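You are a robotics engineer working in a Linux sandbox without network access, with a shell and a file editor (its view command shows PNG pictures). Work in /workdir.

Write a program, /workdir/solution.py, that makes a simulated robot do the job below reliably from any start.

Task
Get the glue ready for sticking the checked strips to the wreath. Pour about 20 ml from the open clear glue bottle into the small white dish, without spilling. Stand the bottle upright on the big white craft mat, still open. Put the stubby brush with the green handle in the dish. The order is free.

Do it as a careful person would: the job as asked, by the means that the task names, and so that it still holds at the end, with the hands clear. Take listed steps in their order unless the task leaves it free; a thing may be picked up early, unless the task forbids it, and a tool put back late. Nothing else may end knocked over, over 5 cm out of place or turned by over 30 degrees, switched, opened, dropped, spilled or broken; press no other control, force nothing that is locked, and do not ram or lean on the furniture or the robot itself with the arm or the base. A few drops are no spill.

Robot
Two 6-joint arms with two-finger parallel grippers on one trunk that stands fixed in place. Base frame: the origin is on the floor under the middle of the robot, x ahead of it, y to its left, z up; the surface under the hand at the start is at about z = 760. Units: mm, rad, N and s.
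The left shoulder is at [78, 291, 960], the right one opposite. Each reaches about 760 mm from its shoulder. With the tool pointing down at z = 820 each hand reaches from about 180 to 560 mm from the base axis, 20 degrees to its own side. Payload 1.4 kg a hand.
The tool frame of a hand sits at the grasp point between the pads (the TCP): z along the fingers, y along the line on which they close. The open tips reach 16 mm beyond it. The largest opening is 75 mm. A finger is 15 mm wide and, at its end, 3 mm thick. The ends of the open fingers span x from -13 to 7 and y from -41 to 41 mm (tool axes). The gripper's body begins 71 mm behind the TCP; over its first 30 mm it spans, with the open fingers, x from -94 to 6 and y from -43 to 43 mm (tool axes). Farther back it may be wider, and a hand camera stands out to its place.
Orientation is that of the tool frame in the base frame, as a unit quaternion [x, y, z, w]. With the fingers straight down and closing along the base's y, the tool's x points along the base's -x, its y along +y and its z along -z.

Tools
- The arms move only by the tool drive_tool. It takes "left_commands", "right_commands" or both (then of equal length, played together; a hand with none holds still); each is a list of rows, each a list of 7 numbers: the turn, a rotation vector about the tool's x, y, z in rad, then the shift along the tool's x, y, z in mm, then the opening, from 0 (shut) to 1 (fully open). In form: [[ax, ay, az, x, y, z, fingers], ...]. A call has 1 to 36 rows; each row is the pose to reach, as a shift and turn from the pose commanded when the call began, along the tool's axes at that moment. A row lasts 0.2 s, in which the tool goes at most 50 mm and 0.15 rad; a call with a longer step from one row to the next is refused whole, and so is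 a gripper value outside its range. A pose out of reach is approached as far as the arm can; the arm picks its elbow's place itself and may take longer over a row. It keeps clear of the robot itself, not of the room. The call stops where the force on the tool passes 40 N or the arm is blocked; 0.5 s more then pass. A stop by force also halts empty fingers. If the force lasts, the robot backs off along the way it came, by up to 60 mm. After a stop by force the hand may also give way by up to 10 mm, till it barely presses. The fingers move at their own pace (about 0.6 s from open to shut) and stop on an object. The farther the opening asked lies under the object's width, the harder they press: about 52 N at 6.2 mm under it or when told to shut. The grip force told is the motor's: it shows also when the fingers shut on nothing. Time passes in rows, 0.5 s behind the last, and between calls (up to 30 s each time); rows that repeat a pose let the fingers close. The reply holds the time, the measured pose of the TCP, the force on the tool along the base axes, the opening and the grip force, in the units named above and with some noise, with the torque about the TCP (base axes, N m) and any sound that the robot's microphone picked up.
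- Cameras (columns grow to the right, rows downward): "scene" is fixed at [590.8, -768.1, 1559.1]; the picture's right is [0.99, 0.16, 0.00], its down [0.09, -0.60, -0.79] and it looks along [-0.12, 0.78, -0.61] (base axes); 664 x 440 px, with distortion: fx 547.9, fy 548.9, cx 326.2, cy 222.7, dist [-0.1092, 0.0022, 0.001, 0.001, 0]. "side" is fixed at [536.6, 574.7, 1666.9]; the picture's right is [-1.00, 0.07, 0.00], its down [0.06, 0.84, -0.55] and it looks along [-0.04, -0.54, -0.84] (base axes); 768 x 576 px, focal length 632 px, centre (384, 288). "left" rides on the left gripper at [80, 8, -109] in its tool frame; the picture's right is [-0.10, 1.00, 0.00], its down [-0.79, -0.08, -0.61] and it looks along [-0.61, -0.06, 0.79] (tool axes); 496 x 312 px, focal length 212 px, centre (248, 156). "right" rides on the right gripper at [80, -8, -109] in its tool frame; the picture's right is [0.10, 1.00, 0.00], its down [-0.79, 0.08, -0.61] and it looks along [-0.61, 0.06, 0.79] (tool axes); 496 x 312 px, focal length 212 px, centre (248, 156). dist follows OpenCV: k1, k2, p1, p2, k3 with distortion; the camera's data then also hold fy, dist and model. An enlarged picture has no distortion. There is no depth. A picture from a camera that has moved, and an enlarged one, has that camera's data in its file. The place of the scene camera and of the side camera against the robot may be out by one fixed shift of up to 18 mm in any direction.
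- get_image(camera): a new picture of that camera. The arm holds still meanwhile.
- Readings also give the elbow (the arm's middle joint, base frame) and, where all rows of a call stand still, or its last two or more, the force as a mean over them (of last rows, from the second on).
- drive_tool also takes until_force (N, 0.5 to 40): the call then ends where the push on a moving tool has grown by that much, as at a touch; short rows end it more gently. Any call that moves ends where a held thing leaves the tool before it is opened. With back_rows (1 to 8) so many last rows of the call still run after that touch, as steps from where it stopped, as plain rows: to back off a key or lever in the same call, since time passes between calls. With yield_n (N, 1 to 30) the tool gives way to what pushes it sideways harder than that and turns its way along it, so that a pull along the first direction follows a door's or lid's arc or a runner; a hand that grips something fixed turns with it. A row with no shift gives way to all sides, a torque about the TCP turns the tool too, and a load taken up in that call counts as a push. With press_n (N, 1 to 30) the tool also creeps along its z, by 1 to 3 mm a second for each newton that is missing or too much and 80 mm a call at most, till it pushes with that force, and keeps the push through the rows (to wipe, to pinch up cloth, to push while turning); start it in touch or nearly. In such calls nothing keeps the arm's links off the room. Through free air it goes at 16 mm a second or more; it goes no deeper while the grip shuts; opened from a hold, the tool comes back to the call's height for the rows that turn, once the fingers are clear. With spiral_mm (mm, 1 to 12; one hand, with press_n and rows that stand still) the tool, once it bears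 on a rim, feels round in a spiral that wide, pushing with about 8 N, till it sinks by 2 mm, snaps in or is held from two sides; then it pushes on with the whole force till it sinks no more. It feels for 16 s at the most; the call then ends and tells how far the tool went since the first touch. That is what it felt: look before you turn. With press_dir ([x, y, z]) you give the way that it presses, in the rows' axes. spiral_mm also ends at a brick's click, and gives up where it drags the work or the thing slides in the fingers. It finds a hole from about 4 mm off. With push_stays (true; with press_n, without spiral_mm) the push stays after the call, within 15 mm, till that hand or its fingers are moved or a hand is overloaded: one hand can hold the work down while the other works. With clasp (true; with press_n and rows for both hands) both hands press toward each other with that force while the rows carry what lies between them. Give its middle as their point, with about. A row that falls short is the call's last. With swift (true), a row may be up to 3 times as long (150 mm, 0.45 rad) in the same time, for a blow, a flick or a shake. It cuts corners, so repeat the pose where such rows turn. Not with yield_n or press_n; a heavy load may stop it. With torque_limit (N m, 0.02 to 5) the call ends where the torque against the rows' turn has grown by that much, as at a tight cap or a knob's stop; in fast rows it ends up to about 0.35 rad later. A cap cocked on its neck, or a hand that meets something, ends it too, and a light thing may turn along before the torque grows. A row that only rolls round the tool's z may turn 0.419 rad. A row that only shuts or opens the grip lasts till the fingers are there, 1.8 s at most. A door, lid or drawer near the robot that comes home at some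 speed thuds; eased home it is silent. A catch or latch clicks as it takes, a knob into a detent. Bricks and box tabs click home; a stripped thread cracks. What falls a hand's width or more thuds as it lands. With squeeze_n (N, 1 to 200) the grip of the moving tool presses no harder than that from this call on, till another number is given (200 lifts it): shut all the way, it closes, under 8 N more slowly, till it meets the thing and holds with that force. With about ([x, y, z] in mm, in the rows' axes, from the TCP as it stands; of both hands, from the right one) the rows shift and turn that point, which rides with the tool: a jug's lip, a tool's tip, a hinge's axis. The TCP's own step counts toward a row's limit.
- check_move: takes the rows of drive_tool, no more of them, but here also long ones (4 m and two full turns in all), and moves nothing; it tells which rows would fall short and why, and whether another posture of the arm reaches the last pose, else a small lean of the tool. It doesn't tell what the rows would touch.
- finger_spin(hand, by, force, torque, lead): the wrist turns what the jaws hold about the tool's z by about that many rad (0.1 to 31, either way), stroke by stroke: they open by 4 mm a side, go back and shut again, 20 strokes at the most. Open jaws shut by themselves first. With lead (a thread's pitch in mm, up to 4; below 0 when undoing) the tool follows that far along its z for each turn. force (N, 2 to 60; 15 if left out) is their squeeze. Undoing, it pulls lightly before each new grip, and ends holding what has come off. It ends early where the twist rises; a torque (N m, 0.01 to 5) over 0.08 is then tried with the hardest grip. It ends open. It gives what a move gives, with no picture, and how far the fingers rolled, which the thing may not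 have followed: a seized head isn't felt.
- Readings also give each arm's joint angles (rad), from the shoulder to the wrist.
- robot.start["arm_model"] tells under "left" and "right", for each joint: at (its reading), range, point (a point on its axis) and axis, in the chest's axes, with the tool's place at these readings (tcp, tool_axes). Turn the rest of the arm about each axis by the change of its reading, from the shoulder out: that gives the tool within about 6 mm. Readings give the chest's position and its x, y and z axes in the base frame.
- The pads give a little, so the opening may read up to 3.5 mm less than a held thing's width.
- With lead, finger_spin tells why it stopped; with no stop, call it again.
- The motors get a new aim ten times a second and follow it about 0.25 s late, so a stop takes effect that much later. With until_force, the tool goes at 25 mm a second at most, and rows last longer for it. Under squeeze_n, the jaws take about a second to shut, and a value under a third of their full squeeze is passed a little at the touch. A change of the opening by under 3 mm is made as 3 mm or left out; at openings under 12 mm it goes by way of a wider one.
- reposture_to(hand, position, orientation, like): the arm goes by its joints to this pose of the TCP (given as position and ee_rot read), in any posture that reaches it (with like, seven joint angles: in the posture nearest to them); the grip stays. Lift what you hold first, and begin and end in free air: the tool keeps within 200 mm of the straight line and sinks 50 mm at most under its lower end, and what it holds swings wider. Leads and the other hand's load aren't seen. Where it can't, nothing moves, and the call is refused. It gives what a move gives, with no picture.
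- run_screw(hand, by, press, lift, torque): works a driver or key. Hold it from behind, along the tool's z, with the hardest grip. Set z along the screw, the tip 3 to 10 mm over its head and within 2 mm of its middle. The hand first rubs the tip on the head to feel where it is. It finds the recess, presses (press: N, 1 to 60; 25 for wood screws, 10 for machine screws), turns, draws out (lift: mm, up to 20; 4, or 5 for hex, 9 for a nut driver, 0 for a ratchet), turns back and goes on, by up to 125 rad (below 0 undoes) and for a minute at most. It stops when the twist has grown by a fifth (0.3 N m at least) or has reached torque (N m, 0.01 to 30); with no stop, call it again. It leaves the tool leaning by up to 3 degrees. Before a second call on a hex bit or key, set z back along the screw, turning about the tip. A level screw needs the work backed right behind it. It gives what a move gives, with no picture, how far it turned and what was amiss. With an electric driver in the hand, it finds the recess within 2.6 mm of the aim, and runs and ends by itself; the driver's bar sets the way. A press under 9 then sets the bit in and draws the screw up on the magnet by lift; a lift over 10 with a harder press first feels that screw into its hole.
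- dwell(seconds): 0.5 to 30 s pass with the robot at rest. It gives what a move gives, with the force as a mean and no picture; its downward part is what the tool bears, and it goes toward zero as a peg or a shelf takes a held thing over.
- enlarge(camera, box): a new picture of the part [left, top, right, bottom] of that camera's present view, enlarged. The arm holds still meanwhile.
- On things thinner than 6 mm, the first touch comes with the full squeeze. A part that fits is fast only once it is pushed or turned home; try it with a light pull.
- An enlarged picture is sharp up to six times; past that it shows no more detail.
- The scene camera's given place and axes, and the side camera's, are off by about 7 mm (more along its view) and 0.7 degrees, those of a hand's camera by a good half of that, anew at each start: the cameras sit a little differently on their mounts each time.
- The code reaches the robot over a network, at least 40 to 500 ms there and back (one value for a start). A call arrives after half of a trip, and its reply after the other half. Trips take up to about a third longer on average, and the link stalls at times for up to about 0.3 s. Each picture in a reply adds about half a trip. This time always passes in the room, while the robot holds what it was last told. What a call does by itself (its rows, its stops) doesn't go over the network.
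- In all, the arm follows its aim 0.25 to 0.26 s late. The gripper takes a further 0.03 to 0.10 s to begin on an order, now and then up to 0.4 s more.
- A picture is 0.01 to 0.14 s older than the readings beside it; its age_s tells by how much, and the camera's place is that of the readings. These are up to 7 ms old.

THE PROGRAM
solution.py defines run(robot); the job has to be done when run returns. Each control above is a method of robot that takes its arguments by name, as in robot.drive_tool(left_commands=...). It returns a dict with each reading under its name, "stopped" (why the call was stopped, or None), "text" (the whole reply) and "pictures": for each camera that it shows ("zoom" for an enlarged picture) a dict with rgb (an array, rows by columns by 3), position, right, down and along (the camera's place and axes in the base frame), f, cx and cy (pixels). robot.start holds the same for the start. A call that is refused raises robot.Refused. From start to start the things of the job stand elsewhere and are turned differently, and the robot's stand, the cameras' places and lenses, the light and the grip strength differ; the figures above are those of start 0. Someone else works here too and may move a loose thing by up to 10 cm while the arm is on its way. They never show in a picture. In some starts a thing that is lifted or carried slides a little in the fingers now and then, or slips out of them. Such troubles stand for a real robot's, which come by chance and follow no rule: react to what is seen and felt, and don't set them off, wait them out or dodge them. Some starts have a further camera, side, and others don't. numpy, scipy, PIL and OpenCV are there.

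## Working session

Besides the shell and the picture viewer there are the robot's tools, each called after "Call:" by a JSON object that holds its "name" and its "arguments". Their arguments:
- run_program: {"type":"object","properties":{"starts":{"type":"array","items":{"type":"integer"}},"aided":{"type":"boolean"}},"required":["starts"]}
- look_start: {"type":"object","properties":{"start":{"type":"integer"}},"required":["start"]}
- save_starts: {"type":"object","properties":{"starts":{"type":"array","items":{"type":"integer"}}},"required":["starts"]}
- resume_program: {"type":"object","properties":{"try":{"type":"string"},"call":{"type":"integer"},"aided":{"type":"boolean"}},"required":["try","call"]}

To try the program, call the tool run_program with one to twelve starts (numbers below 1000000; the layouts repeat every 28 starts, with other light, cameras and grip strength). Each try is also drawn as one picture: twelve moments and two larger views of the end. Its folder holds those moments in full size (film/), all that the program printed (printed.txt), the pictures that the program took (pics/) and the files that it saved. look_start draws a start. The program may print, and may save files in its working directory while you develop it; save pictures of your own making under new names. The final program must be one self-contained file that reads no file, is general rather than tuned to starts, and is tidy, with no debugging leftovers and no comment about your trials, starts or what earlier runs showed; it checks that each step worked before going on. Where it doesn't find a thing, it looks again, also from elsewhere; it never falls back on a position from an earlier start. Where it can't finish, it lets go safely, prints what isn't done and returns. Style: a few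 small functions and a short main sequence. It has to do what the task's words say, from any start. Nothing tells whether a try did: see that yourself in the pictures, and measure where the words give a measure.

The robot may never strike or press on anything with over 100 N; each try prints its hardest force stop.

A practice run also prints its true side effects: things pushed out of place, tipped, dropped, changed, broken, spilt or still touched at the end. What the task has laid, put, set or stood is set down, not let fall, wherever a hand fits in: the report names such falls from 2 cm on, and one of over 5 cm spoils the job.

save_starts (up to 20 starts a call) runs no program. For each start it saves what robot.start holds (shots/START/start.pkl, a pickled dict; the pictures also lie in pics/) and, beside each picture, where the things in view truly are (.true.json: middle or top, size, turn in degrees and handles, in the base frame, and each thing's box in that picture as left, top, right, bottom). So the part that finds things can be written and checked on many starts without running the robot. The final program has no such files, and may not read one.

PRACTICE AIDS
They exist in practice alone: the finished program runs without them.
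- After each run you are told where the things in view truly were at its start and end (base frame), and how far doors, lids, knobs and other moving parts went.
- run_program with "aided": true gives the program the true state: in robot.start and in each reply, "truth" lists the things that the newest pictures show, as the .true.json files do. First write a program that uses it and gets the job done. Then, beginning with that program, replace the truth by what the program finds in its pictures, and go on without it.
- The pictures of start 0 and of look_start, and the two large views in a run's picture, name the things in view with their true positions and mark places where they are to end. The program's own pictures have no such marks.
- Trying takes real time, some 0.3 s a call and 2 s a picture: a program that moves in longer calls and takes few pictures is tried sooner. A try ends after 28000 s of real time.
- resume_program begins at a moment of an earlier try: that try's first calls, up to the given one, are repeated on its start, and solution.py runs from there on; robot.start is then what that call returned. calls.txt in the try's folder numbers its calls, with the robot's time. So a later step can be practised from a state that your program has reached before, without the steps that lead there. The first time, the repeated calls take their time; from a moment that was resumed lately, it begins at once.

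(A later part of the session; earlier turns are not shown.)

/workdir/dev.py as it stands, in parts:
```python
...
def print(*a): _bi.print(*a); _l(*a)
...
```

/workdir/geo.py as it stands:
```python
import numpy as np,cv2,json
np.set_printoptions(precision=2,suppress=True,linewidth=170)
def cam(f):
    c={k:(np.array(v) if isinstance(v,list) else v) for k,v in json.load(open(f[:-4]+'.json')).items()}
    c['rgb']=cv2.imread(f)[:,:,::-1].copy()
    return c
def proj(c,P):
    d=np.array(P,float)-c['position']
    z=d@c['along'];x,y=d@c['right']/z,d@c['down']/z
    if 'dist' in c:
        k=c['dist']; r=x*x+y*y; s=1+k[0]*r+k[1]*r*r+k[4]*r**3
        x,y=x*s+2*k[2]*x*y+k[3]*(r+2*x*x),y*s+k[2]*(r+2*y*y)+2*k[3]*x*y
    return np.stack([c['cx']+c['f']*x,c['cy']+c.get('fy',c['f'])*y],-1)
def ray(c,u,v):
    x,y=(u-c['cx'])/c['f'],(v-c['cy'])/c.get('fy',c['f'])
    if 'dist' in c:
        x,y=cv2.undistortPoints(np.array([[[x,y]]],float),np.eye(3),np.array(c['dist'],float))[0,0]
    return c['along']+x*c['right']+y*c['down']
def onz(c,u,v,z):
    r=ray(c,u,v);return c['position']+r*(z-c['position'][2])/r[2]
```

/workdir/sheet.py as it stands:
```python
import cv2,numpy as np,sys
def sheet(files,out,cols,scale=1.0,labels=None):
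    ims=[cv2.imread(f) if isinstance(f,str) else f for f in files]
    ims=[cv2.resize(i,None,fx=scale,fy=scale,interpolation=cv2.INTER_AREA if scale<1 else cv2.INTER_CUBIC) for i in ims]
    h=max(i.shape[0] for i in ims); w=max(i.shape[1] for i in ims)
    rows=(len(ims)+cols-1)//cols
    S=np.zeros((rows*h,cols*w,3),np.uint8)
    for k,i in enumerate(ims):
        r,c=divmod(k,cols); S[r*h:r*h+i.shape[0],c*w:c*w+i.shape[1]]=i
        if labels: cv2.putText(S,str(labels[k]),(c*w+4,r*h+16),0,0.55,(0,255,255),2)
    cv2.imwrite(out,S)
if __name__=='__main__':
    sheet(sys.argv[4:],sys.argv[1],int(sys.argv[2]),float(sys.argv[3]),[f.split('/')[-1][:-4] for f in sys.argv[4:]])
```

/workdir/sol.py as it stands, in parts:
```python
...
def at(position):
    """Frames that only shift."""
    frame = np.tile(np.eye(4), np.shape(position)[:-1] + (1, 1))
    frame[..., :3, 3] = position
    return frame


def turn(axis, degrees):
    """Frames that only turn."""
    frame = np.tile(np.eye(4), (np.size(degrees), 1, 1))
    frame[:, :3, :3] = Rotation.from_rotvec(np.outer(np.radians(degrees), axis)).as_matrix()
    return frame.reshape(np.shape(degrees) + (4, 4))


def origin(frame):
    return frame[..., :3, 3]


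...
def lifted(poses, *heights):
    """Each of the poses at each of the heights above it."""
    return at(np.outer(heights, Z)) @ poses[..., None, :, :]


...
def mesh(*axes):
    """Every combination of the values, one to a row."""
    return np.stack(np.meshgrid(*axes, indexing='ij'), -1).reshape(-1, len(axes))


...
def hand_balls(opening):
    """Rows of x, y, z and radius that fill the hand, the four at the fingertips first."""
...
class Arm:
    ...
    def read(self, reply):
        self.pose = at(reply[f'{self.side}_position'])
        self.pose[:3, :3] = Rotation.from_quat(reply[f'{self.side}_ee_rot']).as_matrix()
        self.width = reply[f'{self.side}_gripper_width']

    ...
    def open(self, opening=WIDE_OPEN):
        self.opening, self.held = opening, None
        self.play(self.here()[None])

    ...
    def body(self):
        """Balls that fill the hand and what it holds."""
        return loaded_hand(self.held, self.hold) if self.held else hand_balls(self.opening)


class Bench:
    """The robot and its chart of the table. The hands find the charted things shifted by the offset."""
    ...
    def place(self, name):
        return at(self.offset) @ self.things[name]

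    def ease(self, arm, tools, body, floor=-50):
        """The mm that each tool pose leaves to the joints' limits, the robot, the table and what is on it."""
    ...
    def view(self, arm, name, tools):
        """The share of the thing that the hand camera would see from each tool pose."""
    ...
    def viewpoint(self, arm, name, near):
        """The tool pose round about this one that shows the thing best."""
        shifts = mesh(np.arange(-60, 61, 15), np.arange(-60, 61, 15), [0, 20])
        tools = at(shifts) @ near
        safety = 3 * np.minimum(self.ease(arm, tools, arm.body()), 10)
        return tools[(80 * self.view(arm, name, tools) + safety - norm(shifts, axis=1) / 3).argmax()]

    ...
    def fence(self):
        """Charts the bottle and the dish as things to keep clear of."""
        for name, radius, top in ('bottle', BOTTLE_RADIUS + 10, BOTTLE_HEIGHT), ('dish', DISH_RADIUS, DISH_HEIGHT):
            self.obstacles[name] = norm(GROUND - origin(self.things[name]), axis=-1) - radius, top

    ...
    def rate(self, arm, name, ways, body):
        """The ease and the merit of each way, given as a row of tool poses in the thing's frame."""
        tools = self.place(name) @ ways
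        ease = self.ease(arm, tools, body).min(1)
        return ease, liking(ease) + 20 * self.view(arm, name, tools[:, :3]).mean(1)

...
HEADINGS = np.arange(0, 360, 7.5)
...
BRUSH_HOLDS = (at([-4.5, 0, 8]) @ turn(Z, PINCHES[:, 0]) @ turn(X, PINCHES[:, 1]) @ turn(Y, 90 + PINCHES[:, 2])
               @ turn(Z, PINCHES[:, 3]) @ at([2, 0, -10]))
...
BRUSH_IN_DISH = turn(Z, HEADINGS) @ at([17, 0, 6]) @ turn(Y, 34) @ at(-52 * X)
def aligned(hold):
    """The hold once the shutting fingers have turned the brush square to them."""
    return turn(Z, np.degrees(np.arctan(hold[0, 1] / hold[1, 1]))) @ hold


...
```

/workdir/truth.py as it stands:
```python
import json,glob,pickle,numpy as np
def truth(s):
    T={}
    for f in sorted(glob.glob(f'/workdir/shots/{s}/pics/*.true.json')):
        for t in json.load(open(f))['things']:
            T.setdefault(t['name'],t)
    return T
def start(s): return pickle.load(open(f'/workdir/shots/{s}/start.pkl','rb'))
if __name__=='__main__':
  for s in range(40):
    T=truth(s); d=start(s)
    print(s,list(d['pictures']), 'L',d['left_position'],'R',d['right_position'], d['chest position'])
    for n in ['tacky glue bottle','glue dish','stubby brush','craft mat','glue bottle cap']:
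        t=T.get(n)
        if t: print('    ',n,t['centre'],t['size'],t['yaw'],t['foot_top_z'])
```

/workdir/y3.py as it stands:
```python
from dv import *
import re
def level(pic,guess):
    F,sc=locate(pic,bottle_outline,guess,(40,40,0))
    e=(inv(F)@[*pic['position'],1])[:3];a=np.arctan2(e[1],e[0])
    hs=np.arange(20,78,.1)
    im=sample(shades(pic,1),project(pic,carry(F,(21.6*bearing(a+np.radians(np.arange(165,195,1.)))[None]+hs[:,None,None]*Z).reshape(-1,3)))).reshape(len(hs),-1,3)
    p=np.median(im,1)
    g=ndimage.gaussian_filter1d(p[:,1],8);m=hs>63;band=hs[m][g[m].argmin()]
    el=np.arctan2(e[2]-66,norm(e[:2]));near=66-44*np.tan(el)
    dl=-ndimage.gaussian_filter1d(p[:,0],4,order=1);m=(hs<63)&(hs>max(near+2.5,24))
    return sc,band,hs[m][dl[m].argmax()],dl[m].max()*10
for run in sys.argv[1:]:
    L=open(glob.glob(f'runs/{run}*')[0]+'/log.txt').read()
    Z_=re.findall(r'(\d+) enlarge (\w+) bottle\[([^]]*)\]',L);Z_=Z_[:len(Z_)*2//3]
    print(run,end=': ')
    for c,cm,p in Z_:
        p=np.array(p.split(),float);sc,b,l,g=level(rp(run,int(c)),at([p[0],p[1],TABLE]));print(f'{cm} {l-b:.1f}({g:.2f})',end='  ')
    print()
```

```bash
cd /workdir; grep -A200 "bottle_is_on_mat True" runs/026_start80/log.txt | cut -c1-150 | grep -v "locate \(dish\|bottle\) .* 760.\] yaw0" | head -100
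```

```text
> bottle_is_on_mat True inside 71
62 get_image scene
> find_brush 0.95 [224.6 -0.3 760.] yaw-14
63 t196 l 24r [206 35 922] F [-3 4 -2] w 51.7 err [0 2 3] 0.7d
64 get_image left
> find_brush 0.92 [211.9 35.7 766.] yaw-14
> offset [-12.6 36. 6.] view 1.00
> hover brush left 76 [0 0 100 0] ease [42.7 27.9 8.2]
65 t199 l 7r [207 33 830] F [-2 0 3] w 51.7 err [0 -4 1] 0.9d
66 get_image left
> find_brush 0.91 [215.4 30.8 766.] yaw-13
> offset [-9.1 31.1 6.] view 1.00
67 t201 l 2r [210 32 813] F [0 -2 2] w 51.7 err [-1 0 1] 0.9d
68 t206 l 18r [210 31 781] F [-2 2 7] w 51.7 press=3 err [0 0 -32] 0.9d
69 t210 l 18r [210 31 781] F [-2 2 6] w 51.7 press=3 err [0 0 0] 0.8d
70 get_image left
> find_brush 0.72 [219.9 26. 764.6] yaw-15
> offset [-4.6 26.3 4.6] view 1.00
71 t212 l 1r [211 31 781] F [-4 3 6] w 51.7 err [-5 4 0] 0.7d
72 t212 l 1r [211 30 781] F [-5 3 5] w 51.7 err [-4 3 0] 1.8d
73 t213 l 1r [212 30 781] F [-4 4 6] w 51.7 err [-4 3 0] 2.9d
74 t214 l 1r [212 29 781] F [-4 4 4] w 51.7 err [-3 2 0] 3.5d
75 t220 l 12r [214 30 781] F [-4 3 6] w 28.6 press=3 squee=12 err [2 1 0] 3.7d
76 t222 l 8r [224 21 822] F [0 0 -3] w 28.6 err [9 -9 -19] 1.0d
77 t223 l 3r [218 28 842] F [2 -1 -3] w 28.6 err [3 -2 0] 0.3d
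78 t227 l 15r [217 230 891] F [0 0 1] w 28.6 err [3 -2 3] 1.5d
79 get_image left brush[228 221 861]/-19/28
> locate dish 0.53 [211.3 224.5 761.8] lean[-2.3 1.] yaw0
put_brush: the dish is not where it was seen
80 t232 l 15r [214 34 850] F [-1 4 2] w 28.6 err [-1 3 4] 0.7d
81 t234 l 6r [214 30 810] F [0 0 2] w 28.6 err [0 0 1] 0.6d
82 t238 l 18r [215 28 781] F [0 1 5] w 28.6 press=3 err [1 -1 -28] 0.6d
83 t242 l 18r [214 28 781] F [1 0 7] w 28.6 press=3 err [-1 0 0] 0.6d
84 t244 l 1r [214 22 781] F [0 -1 7] w 49.7 err [-1 -6 0] 1.9d
85 t247 l 14r [211 33 923] F [0 0 -2] w 49.7 err [-3 10 -17] 0.7d
86 t253 l 24r [-11 509 983] F [1 1 0] w 49.7 err [0 -2 6] 0.5d
87 t256 l 13r [252 418 966] F [-3 -1 0] w 74.7 err [2 -2 0] 1.0d
88 t259 l 12r [171 262 916] F [-1 1 1] w 74.7 err [2 0 -1] 1.3d
89 get_image left brush[232 12 767]/-20/0
> locate dish 1.29 [218.6 228.8 767.1] lean[0.6 0.5] yaw-0
> brush_is_in_dish False
90 t261 l 2r [167 263 932] F [0 1 -2] w 74.7 left LIMIT: row 2 (row 2: joint 4 at its end (1 is at the shoulder); short by 5.0 mm and 0.0 rad) err [-4
91 t265 l 13r [234 436 974] F [1 0 -1] w 74.7 err [-2 -4 -2] 1.1d
92 t268 l 12r [-8 517 985] F [0 1 2] w 74.7 err [4 6 7] 0.9d
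93 get_image scene
> find_brush 0.95 [229.4 -2.2 760.] yaw-19
94 t279 l 24r [220 -1 917] F [-3 4 -1] w 50.8 err [-2 -1 -2] 0.5d
95 get_image left
> find_brush 0.92 [219.3 33.3 766.] yaw-19
> offset [-10.1 35.5 6.] view 1.00
96 t282 l 4r [215 33 921] F [-1 2 1] w 50.8 err [0 -2 2] 0.8d
97 get_image left
> find_brush 0.91 [216.9 35.7 766.] yaw-19
> offset [-12.4 37.9 6.] view 1.00
> hover brush left 76 [0 0 100 0] ease [40.6 30.3 8.2]
98 t285 l 7r [214 34 829] F [0 -1 2] w 50.8 err [2 -3 0] 0.9d
99 get_image left
> find_brush 0.92 [220.6 29.4 766.] yaw-19
> offset [-8.7 31.7 6.] view 1.00
100 t287 l 2r [215 33 813] F [-1 1 2] w 50.8 err [-1 2 1] 0.9d
101 t291 l 18r [216 31 781] F [-2 0 7] w 50.8 press=3 err [1 -2 -32] 0.9d
102 t295 l 18r [216 31 781] F [0 -1 6] w 50.8 press=3 err [0 0 0] 0.9d
103 get_image left
> find_brush 0.92 [223.1 25.4 764.8] yaw-19
> offset [-6.3 27.6 4.8] view 1.00
104 t297 l 1r [216 30 781] F [-3 2 8] w 50.9 err [-3 4 0] 0.4d
105 t298 l 1r [216 30 781] F [-3 4 6] w 50.9 err [-2 3 0] 0.8d
106 t303 l 12r [217 32 781] F [0 2 7] w 28.8 press=3 squee=12 err [1 2 0] 1.6d
107 t305 l 8r [219 30 824] F [-1 2 -2] w 28.8 err [2 -3 -18] 1.1d
108 t309 l 15r [215 227 891] F [-1 -2 0] w 28.8 err [2 -5 3] 1.6d
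109 get_image left brush[227 217 859]/-24/31
> locate dish 0.52 [207.9 214.9 745.9] lean[-1.2 -0.9] yaw-0
put_brush: the dish is not where it was seen
110 t314 l 15r [217 34 853] F [1 1 2] w 28.8 err [0 1 7] 0.9d
111 t315 l 6r [217 31 808] F [0 0 1] w 28.8 err [0 -1 -1] 0.8d
112 t320 l 18r [217 30 781] F [-2 1 6] w 28.8 press=3 err [0 -1 -27] 0.8d
113 t324 l 18r [217 30 781] F [0 1 7] w 28.8 press=3 err [0 0 0] 0.8d
114 t325 l 1r [216 23 782] F [-1 -1 6] w 49.7 err [-1 -8 1] 2.7d
115 t329 l 14r [214 34 922] F [1 -1 -3] w 49.9 err [-1 12 -18] 1.0d
116 t334 l 24r [-9 509 981] F [-1 4 2] w 49.9 err [3 -1 4] 0.6d
117 t338 l 13r [254 426 975] F [0 0 2] w 74.9 err [1 3 6] 1.4d
118 t341 l 13r [168 244 914] F [-3 2 2] w 74.9 err [1 -3 -3] 1.2d
119 get_image left brush[235 12 767]/-27/0
> locate dish 1.28 [219.9 229.4 767.6] lean[-0.5 0.7] yaw0
> brush_is_in_dish False
120 t343 l 3r [165 246 931] F [3 -2 -3] w 74.9 left LIMIT: row 3 (row 3: joint 4 at its end (1 is at the shoulder); short by 7.0 mm and 0.0 rad) err [
121 t347 l 13r [245 418 972] F [0 -1 -3] w 74.9 err [-5 -4 -1] 1.2d
122 t350 l 13r [-5 512 982] F [0 0 1] w 74.9 err [7 2 5] 0.8d
123 get_image scene
> find_brush 0.96 [233. -0.1 760.] yaw-27
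124 t357 l 13r [334 372 958] F [-3 0 1] w 50.8 err [-5 -1 0] 0.5d
125 t360 l 12r [230 7 918] F [1 1 0] w 50.8 err [4 3 -1] 0.2d
126 get_image left
> find_brush 0.93 [221.9 35.7 766.] yaw-27
> offset [-11.1 35.7 6.] view 1.00
> hover brush left 74 [0 0 85 0] ease [52.4 25.8 8.3]
127 t363 l 7r [215 32 832] F [1 -2 1] w 50.8 err [0 -7 4] 0.9d
128 get_image left
> find_brush 0.89 [224.5 33.8 766.] yaw-27
> offset [-8.5 33.9 6.] view 1.00
```

```bash
cd /workdir; grep -A200 "^128 get_image" runs/026_start80/log.txt | cut -c1-150 | grep -v "locate \(dish\|bottle\) .* 760.\] yaw0" | sed -n 4,32p; cat y4.py; python3 y4.py 026_start80:79,109,132,143
```

```text
129 t365 l 3r [218 38 812] F [-1 -1 3] w 50.8 err [0 0 0] 0.8d
130 t370 l 18r [218 38 778] F [-2 1 6] w 50.8 press=3 err [0 0 -34] 0.7d
131 t374 l 18r [218 38 778] F [-2 0 7] w 50.8 press=3 err [0 0 0] 0.7d
132 get_image left
> find_brush 0.00 [-15. -4. 762.4] yaw-31
put_brush: the brush is not where it was seen
133 t378 l 14r [217 42 926] F [1 0 -2] w 50.8 err [-1 4 -14] 0.7d
134 t384 l 24r [-12 511 979] F [0 3 1] w 50.8 err [-1 0 2] 0.3d
135 get_image scene
> find_brush 0.96 [234.2 -0.1 760.] yaw-27
136 t390 l 13r [340 373 961] F [3 1 1] w 50.8 err [0 -2 4] 0.4d
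137 t393 l 12r [228 6 920] F [0 0 -1] w 50.8 err [0 3 1] 0.7d
138 get_image left
> find_brush 0.92 [223.1 35.4 766.] yaw-30
> offset [-11.2 35.5 6.] view 1.00
> hover brush left 74 [0 0 85 0] ease [52.4 25.5 8.3]
139 t396 l 7r [218 35 831] F [0 -1 2] w 50.8 err [2 -4 2] 0.7d
140 get_image left
> find_brush 0.92 [224.3 33.8 766.] yaw-27
> offset [-9.9 34. 6.] view 1.00
141 t398 l 2r [218 36 810] F [-2 2 3] w 50.8 err [0 -1 -1] 0.9d
142 t402 l 18r [218 36 778] F [-1 -1 6] w 50.8 press=3 err [0 -1 -32] 1.0d
143 t406 l 18r [218 36 778] F [0 -1 7] w 50.8 press=3 err [0 0 0] 1.0d
144 get_image left
> find_brush 0.00 [-15. -4. 762.] yaw-31
put_brush: the brush is not where it was seen
145 t410 l 14r [216 40 925] F [0 2 -3] w 50.8 err [-2 5 -15] 0.6d
146 t416 l 24r [-10 511 979] F [1 2 0] w 50.8 err [2 0 2] 0.1d
147 get_image scene
from dv import *
ims=[]
for a in sys.argv[1:]:
    run,cs=a.split(':')
    for c in cs.split(','):
        im=rp(run,int(c))['rgb'][...,::-1].copy();im=cv2.resize(im,(496,312),interpolation=cv2.INTER_AREA);cv2.putText(im,run[9:]+':'+c,(4,14),0,.5,(0,0,255),1);ims.append(im)
while len(ims)%3: ims.append(ims[0]*0)
cv2.imwrite('v/a.png',np.vstack([np.hstack(ims[i:i+3]) for i in range(0,len(ims),3)]))Traceback (most recent call last):
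  File "/workdir/y4.py", line 6, in <module>
    im=rp(run,int(c))['rgb'][...,::-1].copy();im=cv2.resize(im,(496,312),interpolation=cv2.INTER_AREA);cv2.putText(im,run[9:]+':'+c,(4,14),0,.5,(0,0,255),1);ims.append(im)
       ~~^^^^^^^^^^^^
  File "/workdir/dv.py", line 11, in rp
    def rp(run,i): return cam(pics(run)[i])
                              ~~~~~~~~~^^^
KeyError: 143
```

```bash
cd /workdir; cat dv.py; python3 y4.py 026_start80:79,109,103,128,132,144
```

```text
from sol import *
from geo import cam
from truth import truth,start
from sheet import sheet
import glob,time,sys
np.set_printoptions(precision=2,suppress=True,linewidth=170)
def pics(run):
    d=glob.glob(f'/workdir/runs/{run}*')[0]
    calls=[int(l.split()[0]) for l in open(d+'/calls.txt') if 'get_image' in l or 'enlarge' in l]
    return dict(zip(calls,sorted(f for f in glob.glob(d+'/pics/*.png') if '/000_' not in f)))
def rp(run,i): return cam(pics(run)[i])
def sp(s,c='scene'): return cam(f'/workdir/shots/{s}/pics/000_{c}.png')
def rgbtop(c,h=2): return np.nan_to_num(sample(c['rgb'][...,::-1].astype(np.float32),project(c,GROUND+h*Z))).astype(np.uint8)
def px(p): return tuple(((np.array(p[:2])-GROUND[0,0,:2])/2)[::-1].astype(int).tolist())
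def tilt(F): return np.degrees(F[:2,2])
def draw(pic,outline,F,k=2,text=''):
    im=cv2.resize(pic['rgb'][...,::-1].copy(),None,fx=k,fy=k,interpolation=cv2.INTER_CUBIC)
    e=(inv(F)@[*pic['position'],1])[:3];away=np.array([[norm(e[:2])]])
    r,h,a=np.concatenate([np.broadcast_arrays(*p,away)[:3] for p in outline(away,e[2])],-1)
    for u in project(pic,carry(F,(r[...,None]*bearing(a+np.arctan2(e[1],e[0]))+h[...,None]*Z)[0])): cv2.circle(im,tuple(((u+.5)*k-.5).round().astype(int).tolist()),1,(0,0,255),-1)
    cv2.putText(im,text,(4,im.shape[0]-8),0,.5,(0,255,0),1)
    return im
```

View /workdir/v/a.png

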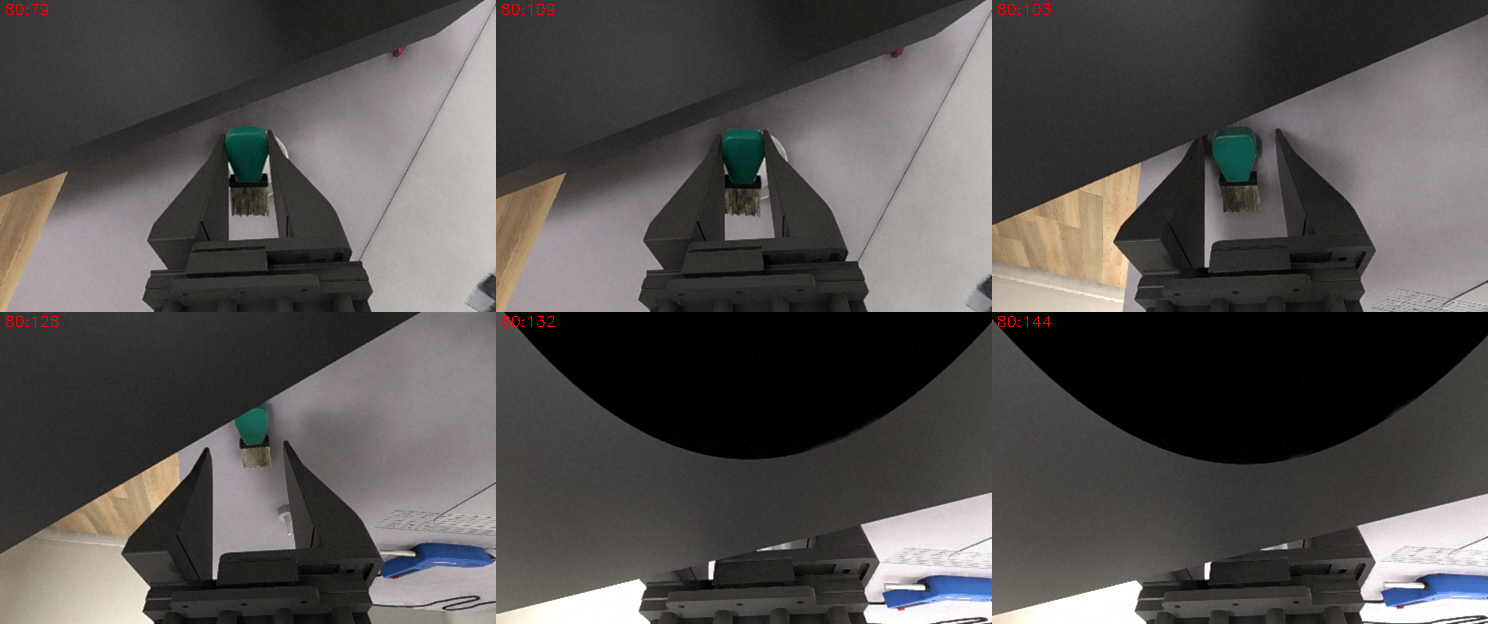

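```bash
cd /workdir; grep -B3 "^63 t" runs/026_start80/log.txt; cat > z5.py <<'EOF'
from dv import *
class R: start=start(24)
b=Bench(R);arm=b.arms[0]
b.things={'dish':at([220,205,760.]),'bottle':at([212,600,760.]),'brush':at([224.6,-.3,760])@turn(Z,-14)};b.offset=np.array([-4.6,26.3,4.6]);b.fence()
arm.held='brush';arm.hold=aligned(BRUSH_HOLDS[76]);arm.opening=0
ways=lifted(BRUSH_IN_DISH@arm.hold,70,0)
e,m=b.rate(arm,'dish',ways,hand_balls(40))
for h,ee,mm in zip(HEADINGS,e,m):
    if ee>-10: print(h,round(ee,1),round(mm,1),end=' | ')
k=m.argmax();near=b.place('dish')@ways[k,0];print('\n',k,origin(near))
g=np.arange(-90,91,15)
for dz in 0,20:
    t=at(mesh(g,g,[dz]))@near
    print((b.view(arm,'dish',t)*12).round().astype(int).reshape(13,13));
print(b.ease(arm,t,arm.body()).round().astype(int).reshape(13,13))
print(origin(b.viewpoint(arm,'dish',near)))
EOF
python3 z5.py
```

```text
> find_brush 0.95 [224.6 -0.3 760.] yaw-14
> locate dish 1.28 [238. 200. 760.] yaw0
> locate bottle 0.85 [226. 596. 760.] yaw0
63 t196 l 24r [206 35 922] F [-3 4 -2] w 51.7 err [0 2 3] 0.7d
0.0 7.7 10.8 | 7.5 7.2 11.2 | 15.0 6.9 12.6 | 22.5 6.5 10.6 | 30.0 6.1 9.3 | 37.5 5.9 10.0 | 45.0 5.9 11.6 | 52.5 6.0 10.0 | 60.0 5.7 8.9 | 67.5 5.4 9.5 | 75.0 5.4 11.1 | 82.5 5.1 9.2 | 90.0 1.5 4.8 | 97.5 -9.0 -4.9 | 262.5 -9.0 -4.9 | 270.0 1.5 4.8 | 277.5 5.1 9.2 | 285.0 5.4 11.1 | 292.5 5.4 9.5 | 300.0 5.7 8.9 | 307.5 6.0 10.0 | 315.0 5.9 11.6 | 322.5 5.9 10.0 | 330.0 6.1 9.3 | 337.5 6.5 10.6 | 345.0 6.9 12.6 | 352.5 7.2 11.2 | 
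 2 [196.22 226.16 887.41]
[[ 0  0  2  3  1  0  0  3  2  0  1  3  3]
 [ 0  0  1  3  3  3  4  5  4  0  2  4  5]
 [ 2  1  2  3  4  2  3  4  4  3  2  6  6]
 [ 3  1  2  3  3  3  4  3  2  2  4  6  8]
 [ 4  3  1  2  3  4  3  3  1  3  5  5  6]
 [ 6  6  4  2  1  4  2  5  3  4  6  5  7]
 [ 8  6  5  2  1  2  5  3  1  5  7  7  7]
 [ 8  6  6  5  4  1  1  2  3  6  7  8 10]
 [ 8  8  7  8  5  4  4  4  5  6  8  9  9]
 [12 10  8  8  7  5  6  6  7  7  8  9 12]
 [12 11 10  9  7  7  7  9  9  8  9 12 12]
 [12 12 11 10  9  8  8  9 10  9 11 12 12]
 [12 12 12 12 12 10 10 10 10 11 12 12 12]]
[[ 0  0  2  3  2  0  2  3  2  1  1  3  3]
 [ 1  0  1  4  4  3  3  5  4  1  1  3  5]
 [ 2  1  3  5  4  3  4  5  4  3  0  6  6]
 [ 3  1  2  4  5  4  4  3  2  2  4  4  6]
 [ 4  2  2  2  3  5  3  3  1  2  5  4  6]
 [ 6  5  3  2  1  4  3  6  2  1  5  5  6]
 [ 7  5  5  3  1  1  4  3  0  5  7  6  7]
 [ 8  6  6  5  4  0  2  2  4  5  7  8 10]
 [ 8  7  7  7  6  3  4  2  4  6  7  7  9]
 [11  9  8  7  6  5  5  6  7  6  7  8 11]
 [12 10 10  9  7  6  6  9  9  8  8 10 12]
 [12 12 11  9  8  8  8  8  9  9 10 12 12]
 [12 12 12 12 12  9 10  9 10 11 12 12 12]]
[[ -6  -6  -6  -6  -6  -6  -6  -7 -12 -18 -23 -26 -24]
 [ -6  -6  -6  -6  -6  -6  -6  -6  -7  -8 -11 -12 -11]
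 [ -3  -3  -3  -3  -3  -3  -3  -3  -3  -3  -3  -4  -3]
 [  8   8   8   8   8   8   8   8   8   8   7   7   7]
 [ 14  14  14  14  14  14  14  14  14  13  13  13  13]
 [ 23  22  22  21  21  20  19  18  17  17  16  15  14]
 [ 22  21  20  20  19  18  17  16  15  14  13  12  11]
 [ 18  17  16  15  15  14  13  12  11  10   9   8   7]
 [ 12  12  11  11  10   9   8   8   7   6   5   4   3]
 [  7   7   6   6   5   4   4   3   2   1   0 -20 -21]
 [  1   1   1   0 -20 -20 -21 -21 -22 -22 -23 -24 -24]
 [-23 -23 -23 -24 -24 -24 -24 -25 -25 -26 -27 -27 -28]
 [-28 -28 -28 -28 -28 -28 -28 -29 -29 -30 -30 -31 -32]]
[256.22 166.16 887.41]
```

```bash
cd /workdir; for s in 60 69 78; do echo == $s; grep -B5 -A9 "the brush left" runs/026_start$s/log.txt | grep -E "^[0-9]+ t|brush\[|left the" | cut -c1-230; done; grep -A42 "the brush left" runs/026_start78/log.txt | tail -30 | grep -v "760.\] yaw0"| cut -c1-140 | head -5; grep -B12 -A3 "the dish is not where" runs/026_start78/log.txt | cut -c1-140;  grep -B26 -A3 "is not in the dish" runs/026_start78/log.txt | cut -c1-140
```

```text
== 60
88 t266 r 2r [268 -166 778] F [0 -1 6] w 50.4 err [1 -1 0] 0.7d
89 t271 r 12r [263 -166 778] F [0 0 7] w 28.4 press=3 squee=12 err [-5 0 0] 0.8d
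90 t274 r 8r [262 -169 827] F [0 0 -2] w 28.4 err [-1 -2 -11] 0.7d
91 t277 r 12r [357 -98 898] F [1 0 0] w 1.2 stopped in row 7 (right hand): the held thing left the tool; the commanded pose is now the measured one err [-11 -75 15] 20.2d
put_brush: the brush left the fingers
92 t278 r 1r [357 -98 898] F [0 0 1] w 50.4 err [0 0 0] 0.0d
93 t280 r 4r [357 -100 934] F [-1 1 -3] w 50.4 err [0 -2 -6] 0.7d
94 t284 r 16r [285 -481 964] F [6 -4 2] w 50.4 err [0 -2 4] 0.5d
95 t288 r 16r [-10 -510 981] F [-1 -3 1] w 50.4 err [2 1 4] 0.5d
96 t293 r 17r [327 -495 963] F [1 0 0] w 75.2 err [-4 3 0] 0.8d
97 t297 r 17r [425 -41 914] F [-6 -5 -2] w 75.2 err [-3 -3 0] 0.6d
98 get_image right brush[175 -57 767]/-176/0
== 69
95 t277 r 12r [293 -79 777] F [-4 0 8] w 28.7 press=3 squee=12 err [0 -5 -1] 3.3d
96 t279 r 8r [302 -84 819] F [3 2 -3] w 28.7 err [10 -4 -18] 0.9d
97 t280 r 3r [295 -83 837] F [0 1 -3] w 28.7 err [2 -3 0] 1.1d
98 t286 r 21r [336 8 885] F [-6 -6 -2] w 28.7 err [3 1 6] 0.6d
99 t290 r 20r [340 59 885] F [-7 -6 -2] w 0.0 stopped in row 11 (right hand): the held thing left the tool; the commanded pose is now the measured one err [9 -50 1] 37.3d
put_brush: the brush left the fingers
100 t291 r 1r [340 59 885] F [-4 -4 -1] w 49.6 err [0 0 0] 0.1d
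101 t293 r 5r [340 59 944] F [-5 -6 -1] w 49.6 err [0 0 4] 0.7d
102 t297 r 19r [401 -490 993] F [7 -3 2] w 49.6 err [3 1 -7] 0.6d
103 t302 r 18r [-12 -514 978] F [0 -2 1] w 49.6 err [0 -4 1] 1.0d
104 t307 r 22r [385 -469 988] F [-4 2 -4] w 74.6 err [-3 3 2] 0.5d
105 t312 r 21r [333 64 917] F [2 1 1] w 74.6 err [2 0 3] 0.8d
106 get_image right brush[232 29 767]/-149/180
== 78
99 t268 r 1r [584 -208 782] F [-7 2 6] w 50.0 err [-1 5 0] 3.2d
100 t269 r 1r [584 -209 782] F [-8 3 5] w 50.0 err [0 4 1] 4.1d
101 t274 r 12r [595 -224 779] F [-5 2 6] w 30.9 press=3 squee=12 err [10 -15 -3] 3.1d
102 t276 r 8r [581 -228 804] F [3 0 -2] w 30.9 err [-14 -3 -35] 4.0d
103 t279 r 5r [598 -223 844] F [-7 0 0] w 0.0 stopped in row 5 (right hand): the held thing left the tool; the commanded pose is now the measured one err [3 2 5] 0.8d
put_brush: the brush left the fingers
104 t280 r 1r [599 -223 844] F [2 0 0] w 49.4 err [1 -1 1] 0.2d
105 t282 r 8r [596 -223 926] F [1 0 -3] w 49.4 err [-3 0 -14] 1.2d
106 t288 r 24r [-10 -513 990] F [-1 -3 1] w 49.4 err [2 -3 13] 0.6d
107 get_image scene brush[563 -221 767]/129/0
108 t296 r 21r [316 -623 1011] F [-1 -1 -1] w 49.4 err [-1 4 3] 0.7d
109 t301 r 20r [585 -242 923] F [3 1 2] w 49.4 err [2 -2 4] 1.0d
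> hover brush right 76 [0 0 100 0] ease [18.7 27.8 7.5]
111 t303 r 7r [573 -247 832] F [5 1 3] w 49.4 err [3 0 3] 1.1d
112 get_image right
> find_brush 0.89 [569.8 -246.4 766.] yaw121
> offset [-12.3 -21.3 6.] view 1.00
116 get_image right
> find_brush 0.93 [569.8 -246.8 756.1] yaw120
> offset [-12.4 -21.7 -3.9] view 1.00
117 t315 r 1r [573 -249 772] F [0 1 7] w 49.4 err [1 1 0] 1.1d
118 t319 r 12r [570 -251 772] F [-6 0 6] w 28.7 press=3 squee=12 err [-3 -2 -1] 1.3d
119 t322 r 8r [564 -252 800] F [3 1 -3] w 28.6 err [-6 -1 -31] 1.2d
120 t323 r 4r [570 -252 830] F [-1 0 -2] w 28.6 err [0 -1 -1] 1.5d
121 t327 r 17r [507 -215 864] F [8 2 -1] w 28.6 err [4 2 5] 0.8d
122 t331 r 17r [464 -152 887] F [4 1 0] w 28.6 err [1 0 3] 0.6d
123 t335 r 16r [475 -118 906] F [-7 0 0] w 28.6 err [-1 1 7] 1.4d
124 get_image right brush[475 -128 876]/-70/33
> locate dish 0.65 [490. -63.7 766.7] lean[1.3 0.5] yaw-0
put_brush: the dish is not where it was seen
125 t340 r 17r [460 -157 879] F [-7 -1 -3] w 28.6 err [-2 -1 -11] 1.5d
126 t343 r 17r [508 -222 875] F [-12 -3 -2] w 28.6 err [1 -1 11] 0.8d
127 t347 r 16r [572 -250 837] F [-7 -2 -1] w 28.6 err [2 1 1] 0.8d
> find_brush 0.89 [571.4 -233.6 758.8] yaw115
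> offset [-9.5 -6.6 -1.2] view 1.00
150 t409 r 3r [569 -232 772] F [-8 -2 6] w 50.5 err [0 2 0] 1.7d
151 t413 r 12r [571 -232 773] F [-5 0 6] w 29.1 press=3 squee=12 err [2 0 0] 1.6d
152 t415 r 8r [561 -234 801] F [4 1 -3] w 29.0 err [-10 -1 -31] 1.2d
153 t417 r 5r [573 -232 837] F [-3 -1 -2] w 29.0 err [2 0 5] 0.5d
154 t420 r 12r [441 -11 879] F [1 2 0] w 28.8 err [3 -1 3] 0.6d
155 get_image right brush[434 0 872]/149/32
> locate dish 1.10 [489.2 -60. 749.] lean[0.8 -2.5] yaw0
> offset [-4.4 -5.2 -11.] view 0.67
> hover dish right 21 ease [76.9 8.3]
156 t423 r 6r [490 -67 846] F [0 1 2] w 28.8 err [2 2 9] 0.9d
157 get_image right brush[483 -56 840]/148/34
> locate dish 1.10 [494.8 -62.4 749.8] lean[0.5 -2.7] yaw0
> offset [1.1 -7.8 -10.3] view 0.83
158 t424 r 3r [504 -74 828] F [-4 -3 2] w 28.8 err [-4 -3 -5] 0.5d
159 t425 r 1r [511 -69 836] F [-6 -2 1] w 28.8 err [2 2 2] 0.8d
160 t427 r 5r [511 -69 814] F [-1 0 3] w 28.8 err [2 2 3] 0.8d
161 t428 r 4r [509 -71 803] F [0 1 1] w 28.8 err [0 0 1] 0.8d
162 t429 r 1r [510 -72 803] F [-1 1 2] w 49.8 err [0 -1 -1] 0.9d
163 t431 r 8r [504 -77 832] F [-1 0 -3] w 49.8 err [-6 -5 -16] 1.0d
164 t434 r 8r [504 -75 920] F [-3 -4 -3] w 49.8 err [1 2 0] 1.1d
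165 t435 r 4r [454 -24 916] F [0 -1 3] w 49.8 err [5 2 19] 1.4d
166 get_image right brush[497 -65 785]/153/29
> locate dish 0.38 [531.3 -100.2 748.1] lean[1.7 -0.7] yaw0
> brush_is_in_dish False
put_brush: the brush is not in the dish
167 t437 r 3r [451 -28 922] F [-1 -3 -3] w 49.8 err [-4 -3 -18] 0.9d
168 t440 r 14r [390 -480 955] F [-2 1 -1] w 49.8 err [2 2 8] 0.3d
169 t444 r 13r [-15 -511 974] F [-1 -2 3] w 49.8 err [-3 -1 -4] 0.5d
```

```bash
cd /workdir; grep -A14 "^169 t" runs/026_start78/log.txt | cut -c1-140; python3 y4.py 026_start78:124,157,166 026_start69:106 026_start60:98; tail -5 runs/026_start78/log.txt | cut -c1-150
```

```text
169 t444 r 13r [-15 -511 974] F [-1 -2 3] w 49.8 err [-3 -1 -4] 0.5d
170 t447 r 14r [412 -451 932] F [-6 0 -1] w 74.9 err [-3 3 4] 0.6d
171 t450 r 13r [451 -30 900] F [-3 -7 -1] w 74.9 err [3 -3 3] 0.5d
172 get_image right
> locate dish 0.36 [520.3 -95.7 750.5] lean[-2.6 -1.8] yaw-0
> brush_is_in_dish True
173 t452 r 4r [451 -29 927] F [0 0 -2] w 74.9 err [0 0 -13] 1.0d
174 t456 r 13r [402 -471 958] F [8 -1 1] w 74.9 err [4 -1 9] 0.7d
175 t459 r 13r [-15 -509 976] F [0 -4 2] w 74.9 err [-3 1 -1] 0.3d
The dish holds about 19.7 ml of glue.
176 get_image scene
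zoom tacky glue bottle
177 enlarge side bottle[556 326 820]/-56/0 dish[487 -63 775]/6/0 brush[497 -65 785]/153/29 mat[764 273 761]/-45/0
zoom tacky glue bottle
178 enlarge scene bottle[556 326 820]/-56/0 dish[487 -63 775]/6/0 brush[497 -65 785]/153/29 mat[764 273 761]/-45/0
178 enlarge scene bottle[556 326 820]/-56/0 dish[487 -63 775]/6/0 brush[497 -65 785]/153/29 mat[764 273 761]/-45/0
zoom glue dish
179 enlarge side bottle[556 326 820]/-56/0 dish[487 -63 775]/6/0 brush[497 -65 785]/153/29 mat[764 273 761]/-45/0
zoom glue dish
180 enlarge scene bottle[556 326 820]/-56/0 dish[487 -63 775]/6/0 brush[497 -65 785]/153/29 mat[764 273 761]/-45/0
```

View /workdir/v/a.png

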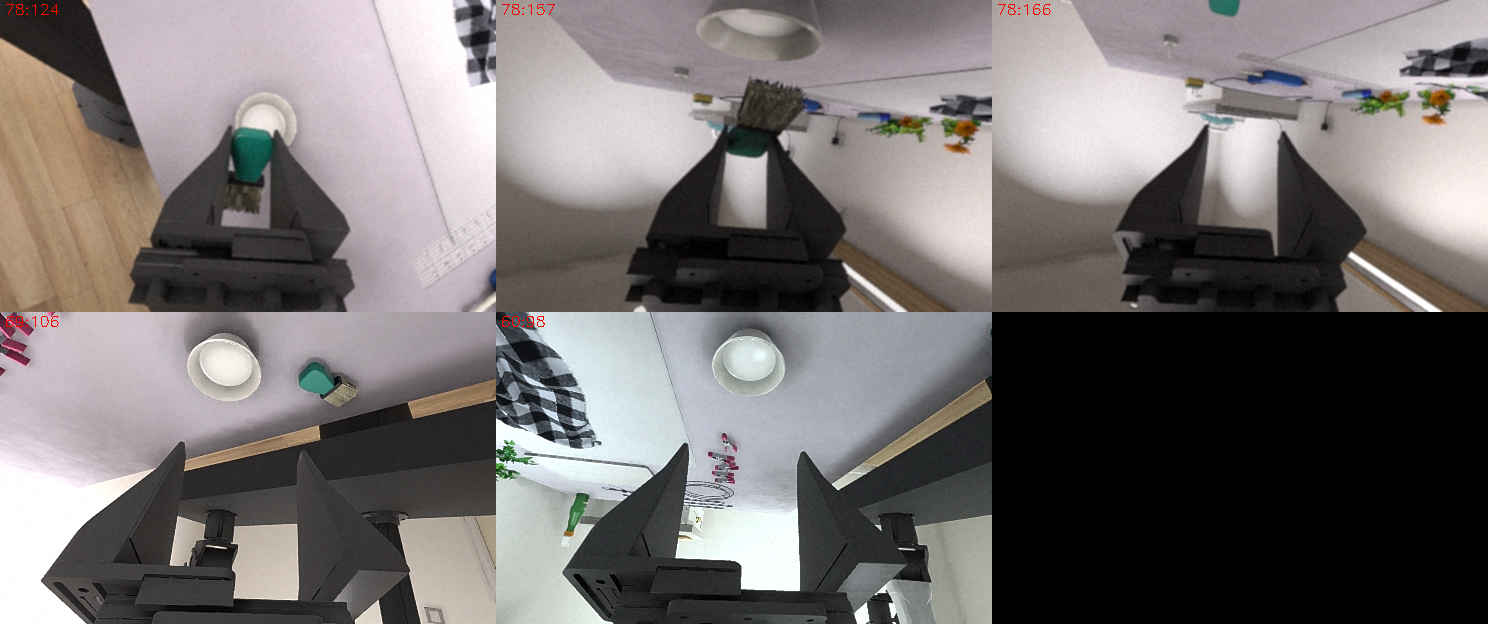

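```bash
cd /workdir; cat > z6.py <<'EOF'
import glob,re
for f in sorted(glob.glob('runs/0[12]*/log.txt')):
    s=open(f).read()
    if 'hover brush' not in s: continue
    sw=[float(x) for x in re.findall(r'check_hold (-?[\d.]+)',s)]
    nb=len(re.findall('the bottle left',s)); nr=len(re.findall('the brush left',s))
    big=[x for x in sw[1:] if abs(x)>2.5]
    sq=set(re.findall(r'squee\w*=(\d+)',s))
    if nb or nr or big:
        t=re.findall(r'(\d+) t(\d+) .*squee',s)
        out=''
        for m in re.finditer('the brush left',s):
            pre=s[:m.start()];L=[l for l in pre.split('\n') if re.match(r'\d+ t\d',l)]
            g=[l for l in L if 'squee' in l][-1]
            after=re.search(r'brush\[[^ ]* [^ ]* [^ ]*',s[m.start():])
            out+=f" | dt {int(L[-1].split()[1][1:])-int(g.split()[1][1:])} at {re.search(r'\[.*?\]',L[-1])[0]} -> {after and after[0]}"
        print(f[5:-8],'bottle slips',nb,'swings',big[:5],sq,out)
    else: print(f[5:-8],'-',end='; ')
EOF
python3 z6.py
```

```text
013_start0 -; 013_start18 -; 013_start21 -; 013_start3 -; 013_start4 -; 013_start9 -; 014_start10 -; 014_start18 -; 014_start21 bottle slips 4 swings [] {'25'} 
014_start24 -; 014_start26 -; 014_start27 bottle slips 2 swings [] {'25'} 
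014_start9 -; 015_start10 -; 015_start21 -; 015_start24 -; 015_start26 -; 017_start26 -; 018_start14 bottle slips 1 swings [] {'25'}  | dt 5 at [397 -37 876] -> brush[387 -140 767]/64/180
>
018_start18 -; 018_start19 -; 018_start22 -; 018_start27 -; 018_start4 -; 020_start22 -; 021_start29 -; 021_start31 -; 021_start34 bottle slips 0 swings [] {'25', '12'}  | dt 4 at [305 -153 884] -> brush[289 -146 767]/149/0
>
021_start40 -; 021_start41 -; 021_start43 bottle slips 0 swings [] {'25', '12'}  | dt 8 at [302 -207 843] -> brush[407 34 767]/80/0
>
023_start34 bottle slips 1 swings [] {'25', '12'}  | dt 5 at [357 -74 871] -> brush[395 -70 767]/140/0
>
024_start28 -; 024_start30 bottle slips 0 swings [-3.8, 2.8, 3.5] {'25', '12'} 
024_start33 bottle slips 0 swings [6.7, 4.3, 5.3, 9.3, 3.9] {'25', '12'}  | dt 4 at [280 -41 853] -> brush[328 -17 767]/-63/0
>
024_start35 bottle slips 0 swings [8.0, 4.9, 3.8, 4.3, 3.9] {'25', '12'} 
024_start36 -; 024_start37 bottle slips 0 swings [-2.9, 6.5, -4.9] {'25', '12'} 
024_start39 -; 024_start44 bottle slips 0 swings [4.0] {'25', '12'} 
024_start45 -; 024_start48 -; 024_start51 bottle slips 0 swings [4.2, -2.8] {'25', '12'} 
024_start53 -; 025_start48 -; 026_start57 bottle slips 0 swings [3.7] {'25', '12'} 
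026_start59 bottle slips 0 swings [3.9] {'25', '12'} 
026_start60 bottle slips 0 swings [6.2, -3.5] {'25', '12'}  | dt 6 at [357 -98 898] -> brush[175 -57 767]/-176/0
>
026_start66 bottle slips 0 swings [3.5] {'25', '12'} 
026_start69 bottle slips 0 swings [4.1] {'25', '12'}  | dt 13 at [340 59 885] -> brush[232 29 767]/-149/180
>
026_start70 bottle slips 0 swings [6.2, -9.6] {'25', '12'} 
026_start74 bottle slips 0 swings [3.1, -15.5, 5.5, -2.9, 7.9] {'25', '12'} 
026_start75 bottle slips 0 swings [-3.8, 4.0, -4.0, 4.5, -4.2] {'25', '12'} 
026_start77 bottle slips 0 swings [3.1, 4.8, -4.9] {'25', '12'} 
026_start78 bottle slips 0 swings [] {'25', '12'}  | dt 5 at [598 -223 844] -> brush[563 -221 767]/129/0
>
026_start80 -; 026_start82 bottle slips 0 swings [9.2] {'25', '12'} 
```

```bash
cd /workdir; cat pl.sh; for s in 75 66 74 70 82; do ./pl.sh 026_start$s 900; done; python3 y3.py 026 2>&1 | tail -14
```

```text
#!/bin/bash
for d in runs/$1*; do echo "== $d"; grep -E "^> (tip|measure|check_hold)|^[a-z_]+: " $d/log.txt | sed -E 's/> tip \[[^]]*\] /T/; s/ x[0-9]+//; s/> measure_glue /=/; s/ ml$//; s/> check_hold .* pitch /p/; s/\.[0-9]*( |\]|$)/\1/g' | tr '\n' ' ' | sed 's/ =/=/g; s/ p\([0-9]\)/p\1/g' | cut -c1-${2:-700}; echo; done
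== runs/026_start75
p30p29p46=0p50 T76=0p46 T82=0p46 T85=1p46 T86=3p45 T88=5p50 T85=5p46 T92=17p46 T91=25p50p46 

== runs/026_start66
p57=0p57 T76=0p57 T78=0p58 T81=0p57 T84=0p55 T89=0p56 T90=3p57 T90=5p55 T93=10p56 T93=15p57 T92=15p60 T90=17p59 T91=16p59 T93=22p59p59 

== runs/026_start74
p90p88p61=0p61 T76=0p61 T78=0p61 T81=1p61 T82=0p61 T85=4p61 T85=4p61 T88=8p61 T88=10p45 T105 pour_glue: row 1 steps farther than a row can; nothing movedp51p56=11p54 T78=11p54 T80=10p51 T84=10p51 T86=10p59 T84=10p60 T84=10p60 T86=11p63 T84=13p63 T85=16p63 T86=19p62p62 

== runs/026_start70
p42p44p48=0p38 T76=0p39 T76=0p40 T78=0p39 T81=0p39 T84=0p40 T85=3p40 T87=7p40 T87=6p41 T89=16p40 T90=16p40 T90=19p40p40 put_brush: the brush is not where it was seen 

== runs/026_start82
p52=0p61 T76=0p61 T77=0p61 T80=0p61 T83=0p61 T85=2p61 T86=4p61 T88=11p61 T88=13p61 T89=17p61 T89=19p61p61 

026: side -15.4(0.30)  scene -15.9(0.13)  side -23.1(0.01)  scene -28.1(0.21)  
```

```bash
cd /workdir; python3 y3.py $(ls runs | grep ^026) 2>&1 | tail -14; grep -E "^> (gauge|tip|locate dish|check_hold)" runs/026_start75/log.txt | grep -v "760.\] yaw0" | tail -32 | head -26 | cut -c1-100; cat y1.py
```

```text
026_start57: side -5.9(0.27)  scene -6.3(0.18)  side -18.8(0.25)  scene -18.8(0.21)  
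026_start59: side -6.6(0.29)  scene -7.1(0.24)  side -18.6(0.29)  scene -18.2(0.26)  
026_start60: side -9.7(0.24)  scene -10.1(0.13)  side -22.6(0.32)  scene -22.6(0.21)  
026_start66: side -15.3(0.20)  scene -14.4(0.24)  side -30.6(0.27)  scene -29.4(0.22)  
026_start69: side -10.8(0.13)  scene -9.6(0.26)  side -23.0(0.29)  scene -22.6(0.24)  
026_start70: side -8.6(0.33)  scene -8.8(0.14)  side -21.5(0.29)  scene -1.5(0.20)  
026_start74: side -15.4(0.30)  scene -15.9(0.13)  side -23.1(0.01)  scene -28.1(0.21)  
026_start75: side -7.8(0.61)  scene -7.8(0.31)  side -22.8(0.51)  scene -22.7(0.22)  
026_start77: side -7.9(0.36)  scene -7.9(0.16)  side -22.3(0.47)  scene -22.5(0.23)  
026_start78: side -7.6(0.41)  scene -8.0(0.17)  side -21.1(0.16)  scene -20.6(0.24)  
026_start80: side -16.8(0.30)  scene -18.1(0.15)  side -31.6(0.22)  scene -31.4(0.23)  
026_start82: side -22.6(0.21)  scene -22.5(0.10)  side -34.2(0.30)  scene -35.0(0.10)  
> tip [90. 40. 0.] 82.6 x16
> locate dish 1.44 [516.3 30.5 768.4] lean[-2.4 2.3] yaw0
> gauge -0.33 0.0
> check_hold 0.0 grip at [-6.5 -0.8 69.3] pitch 46.2
> tip [90. 40. 0.] 85.2 x16
> locate dish 1.41 [516.9 31.8 768.] lean[-2.7 2.3] yaw0
> gauge -0.15 0.0
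> check_hold 0.0 grip at [-6.7 -0.8 68.5] pitch 46.2
> tip [90. 40. 0.] 86.6 x16
> locate dish 1.41 [516.8 32.5 768.2] lean[-2.9 2.4] yaw0
> gauge 0.05 0.0
> check_hold -0.6 grip at [-6.5 -0.8 69.4] pitch 45.6
> tip [90. 40. 0.] 88.2 x16
> locate dish 1.40 [516.2 33.6 768.4] lean[-0.9 2.2] yaw0
> gauge 0.11 5.1
> check_hold 4.5 grip at [-8. 0. 69.2] pitch 50.2
> tip [90. 40. 0.] 85.4 x16
> locate dish 1.40 [515.8 34. 768.8] lean[0.2 2.1] yaw-0
> gauge 0.09 5.1
> check_hold -4.2 grip at [-6.2 -0.4 68.5] pitch 46.0
> tip [90. 40. 0.] 92.2 x16
> locate dish 1.40 [516.1 34.6 768.9] lean[-0.8 2.] yaw0
> gauge 0.15 17.9
> check_hold 0.4 grip at [-6.2 -0.4 69.2] pitch 46.4
> tip [90. 40. 0.] 91.7 x16
> locate dish 1.34 [515.5 34. 768.6] lean[-0.4 1.9] yaw0
# gauge sheet: dish crops with fitted shore, for each dip of a run
from dv import *
import re
def crops(run):
    L=open(glob.glob(f'runs/{run}*')[0]+'/log.txt').read().split('\n')
    out=[];call=None;F=None
    for l in L:
        m=re.match(r'(\d+) get_image',l)
        if m: call=int(m[1])
        m=re.match(r'> locate dish \S+ \[([^]]*)\](?: lean\[([^]]*)\])?',l)
        if m:
            p=np.array(m[1].split(),float);ln=np.array((m[2] or '0 0').split(),float)
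            F=at(p);F[:3,:3]=Rotation.from_rotvec([-ln[1],ln[0],0],degrees=True).as_matrix()
        if l.startswith('> measure_glue'): out.append((call,F.copy(),l.split()[2]))
    return out
if __name__=='__main__':
    rows=[]
    for run in sys.argv[1:]:
        row=[]
        for call,F,ml in crops(run)[-6:]:
            pic=rp(run,call);u,v=project(pic,origin(F)+14*Z).astype(int);h=65
            im=cv2.copyMakeBorder(pic['rgb'][...,::-1],h,h,h,h,0)[v:v+2*h,u:u+2*h]
            im=cv2.resize(im,None,fx=2,fy=2,interpolation=cv2.INTER_CUBIC)
            cv2.putText(im,f'{run[9:]}:{call} {ml} {gauge(pic,F)[1]:.1f}',(2,14),0,.5,(0,0,255),1);row.append(im)
        rows.append(np.hstack(row))
    cv2.imwrite('v/a.png',np.vstack(rows))
```

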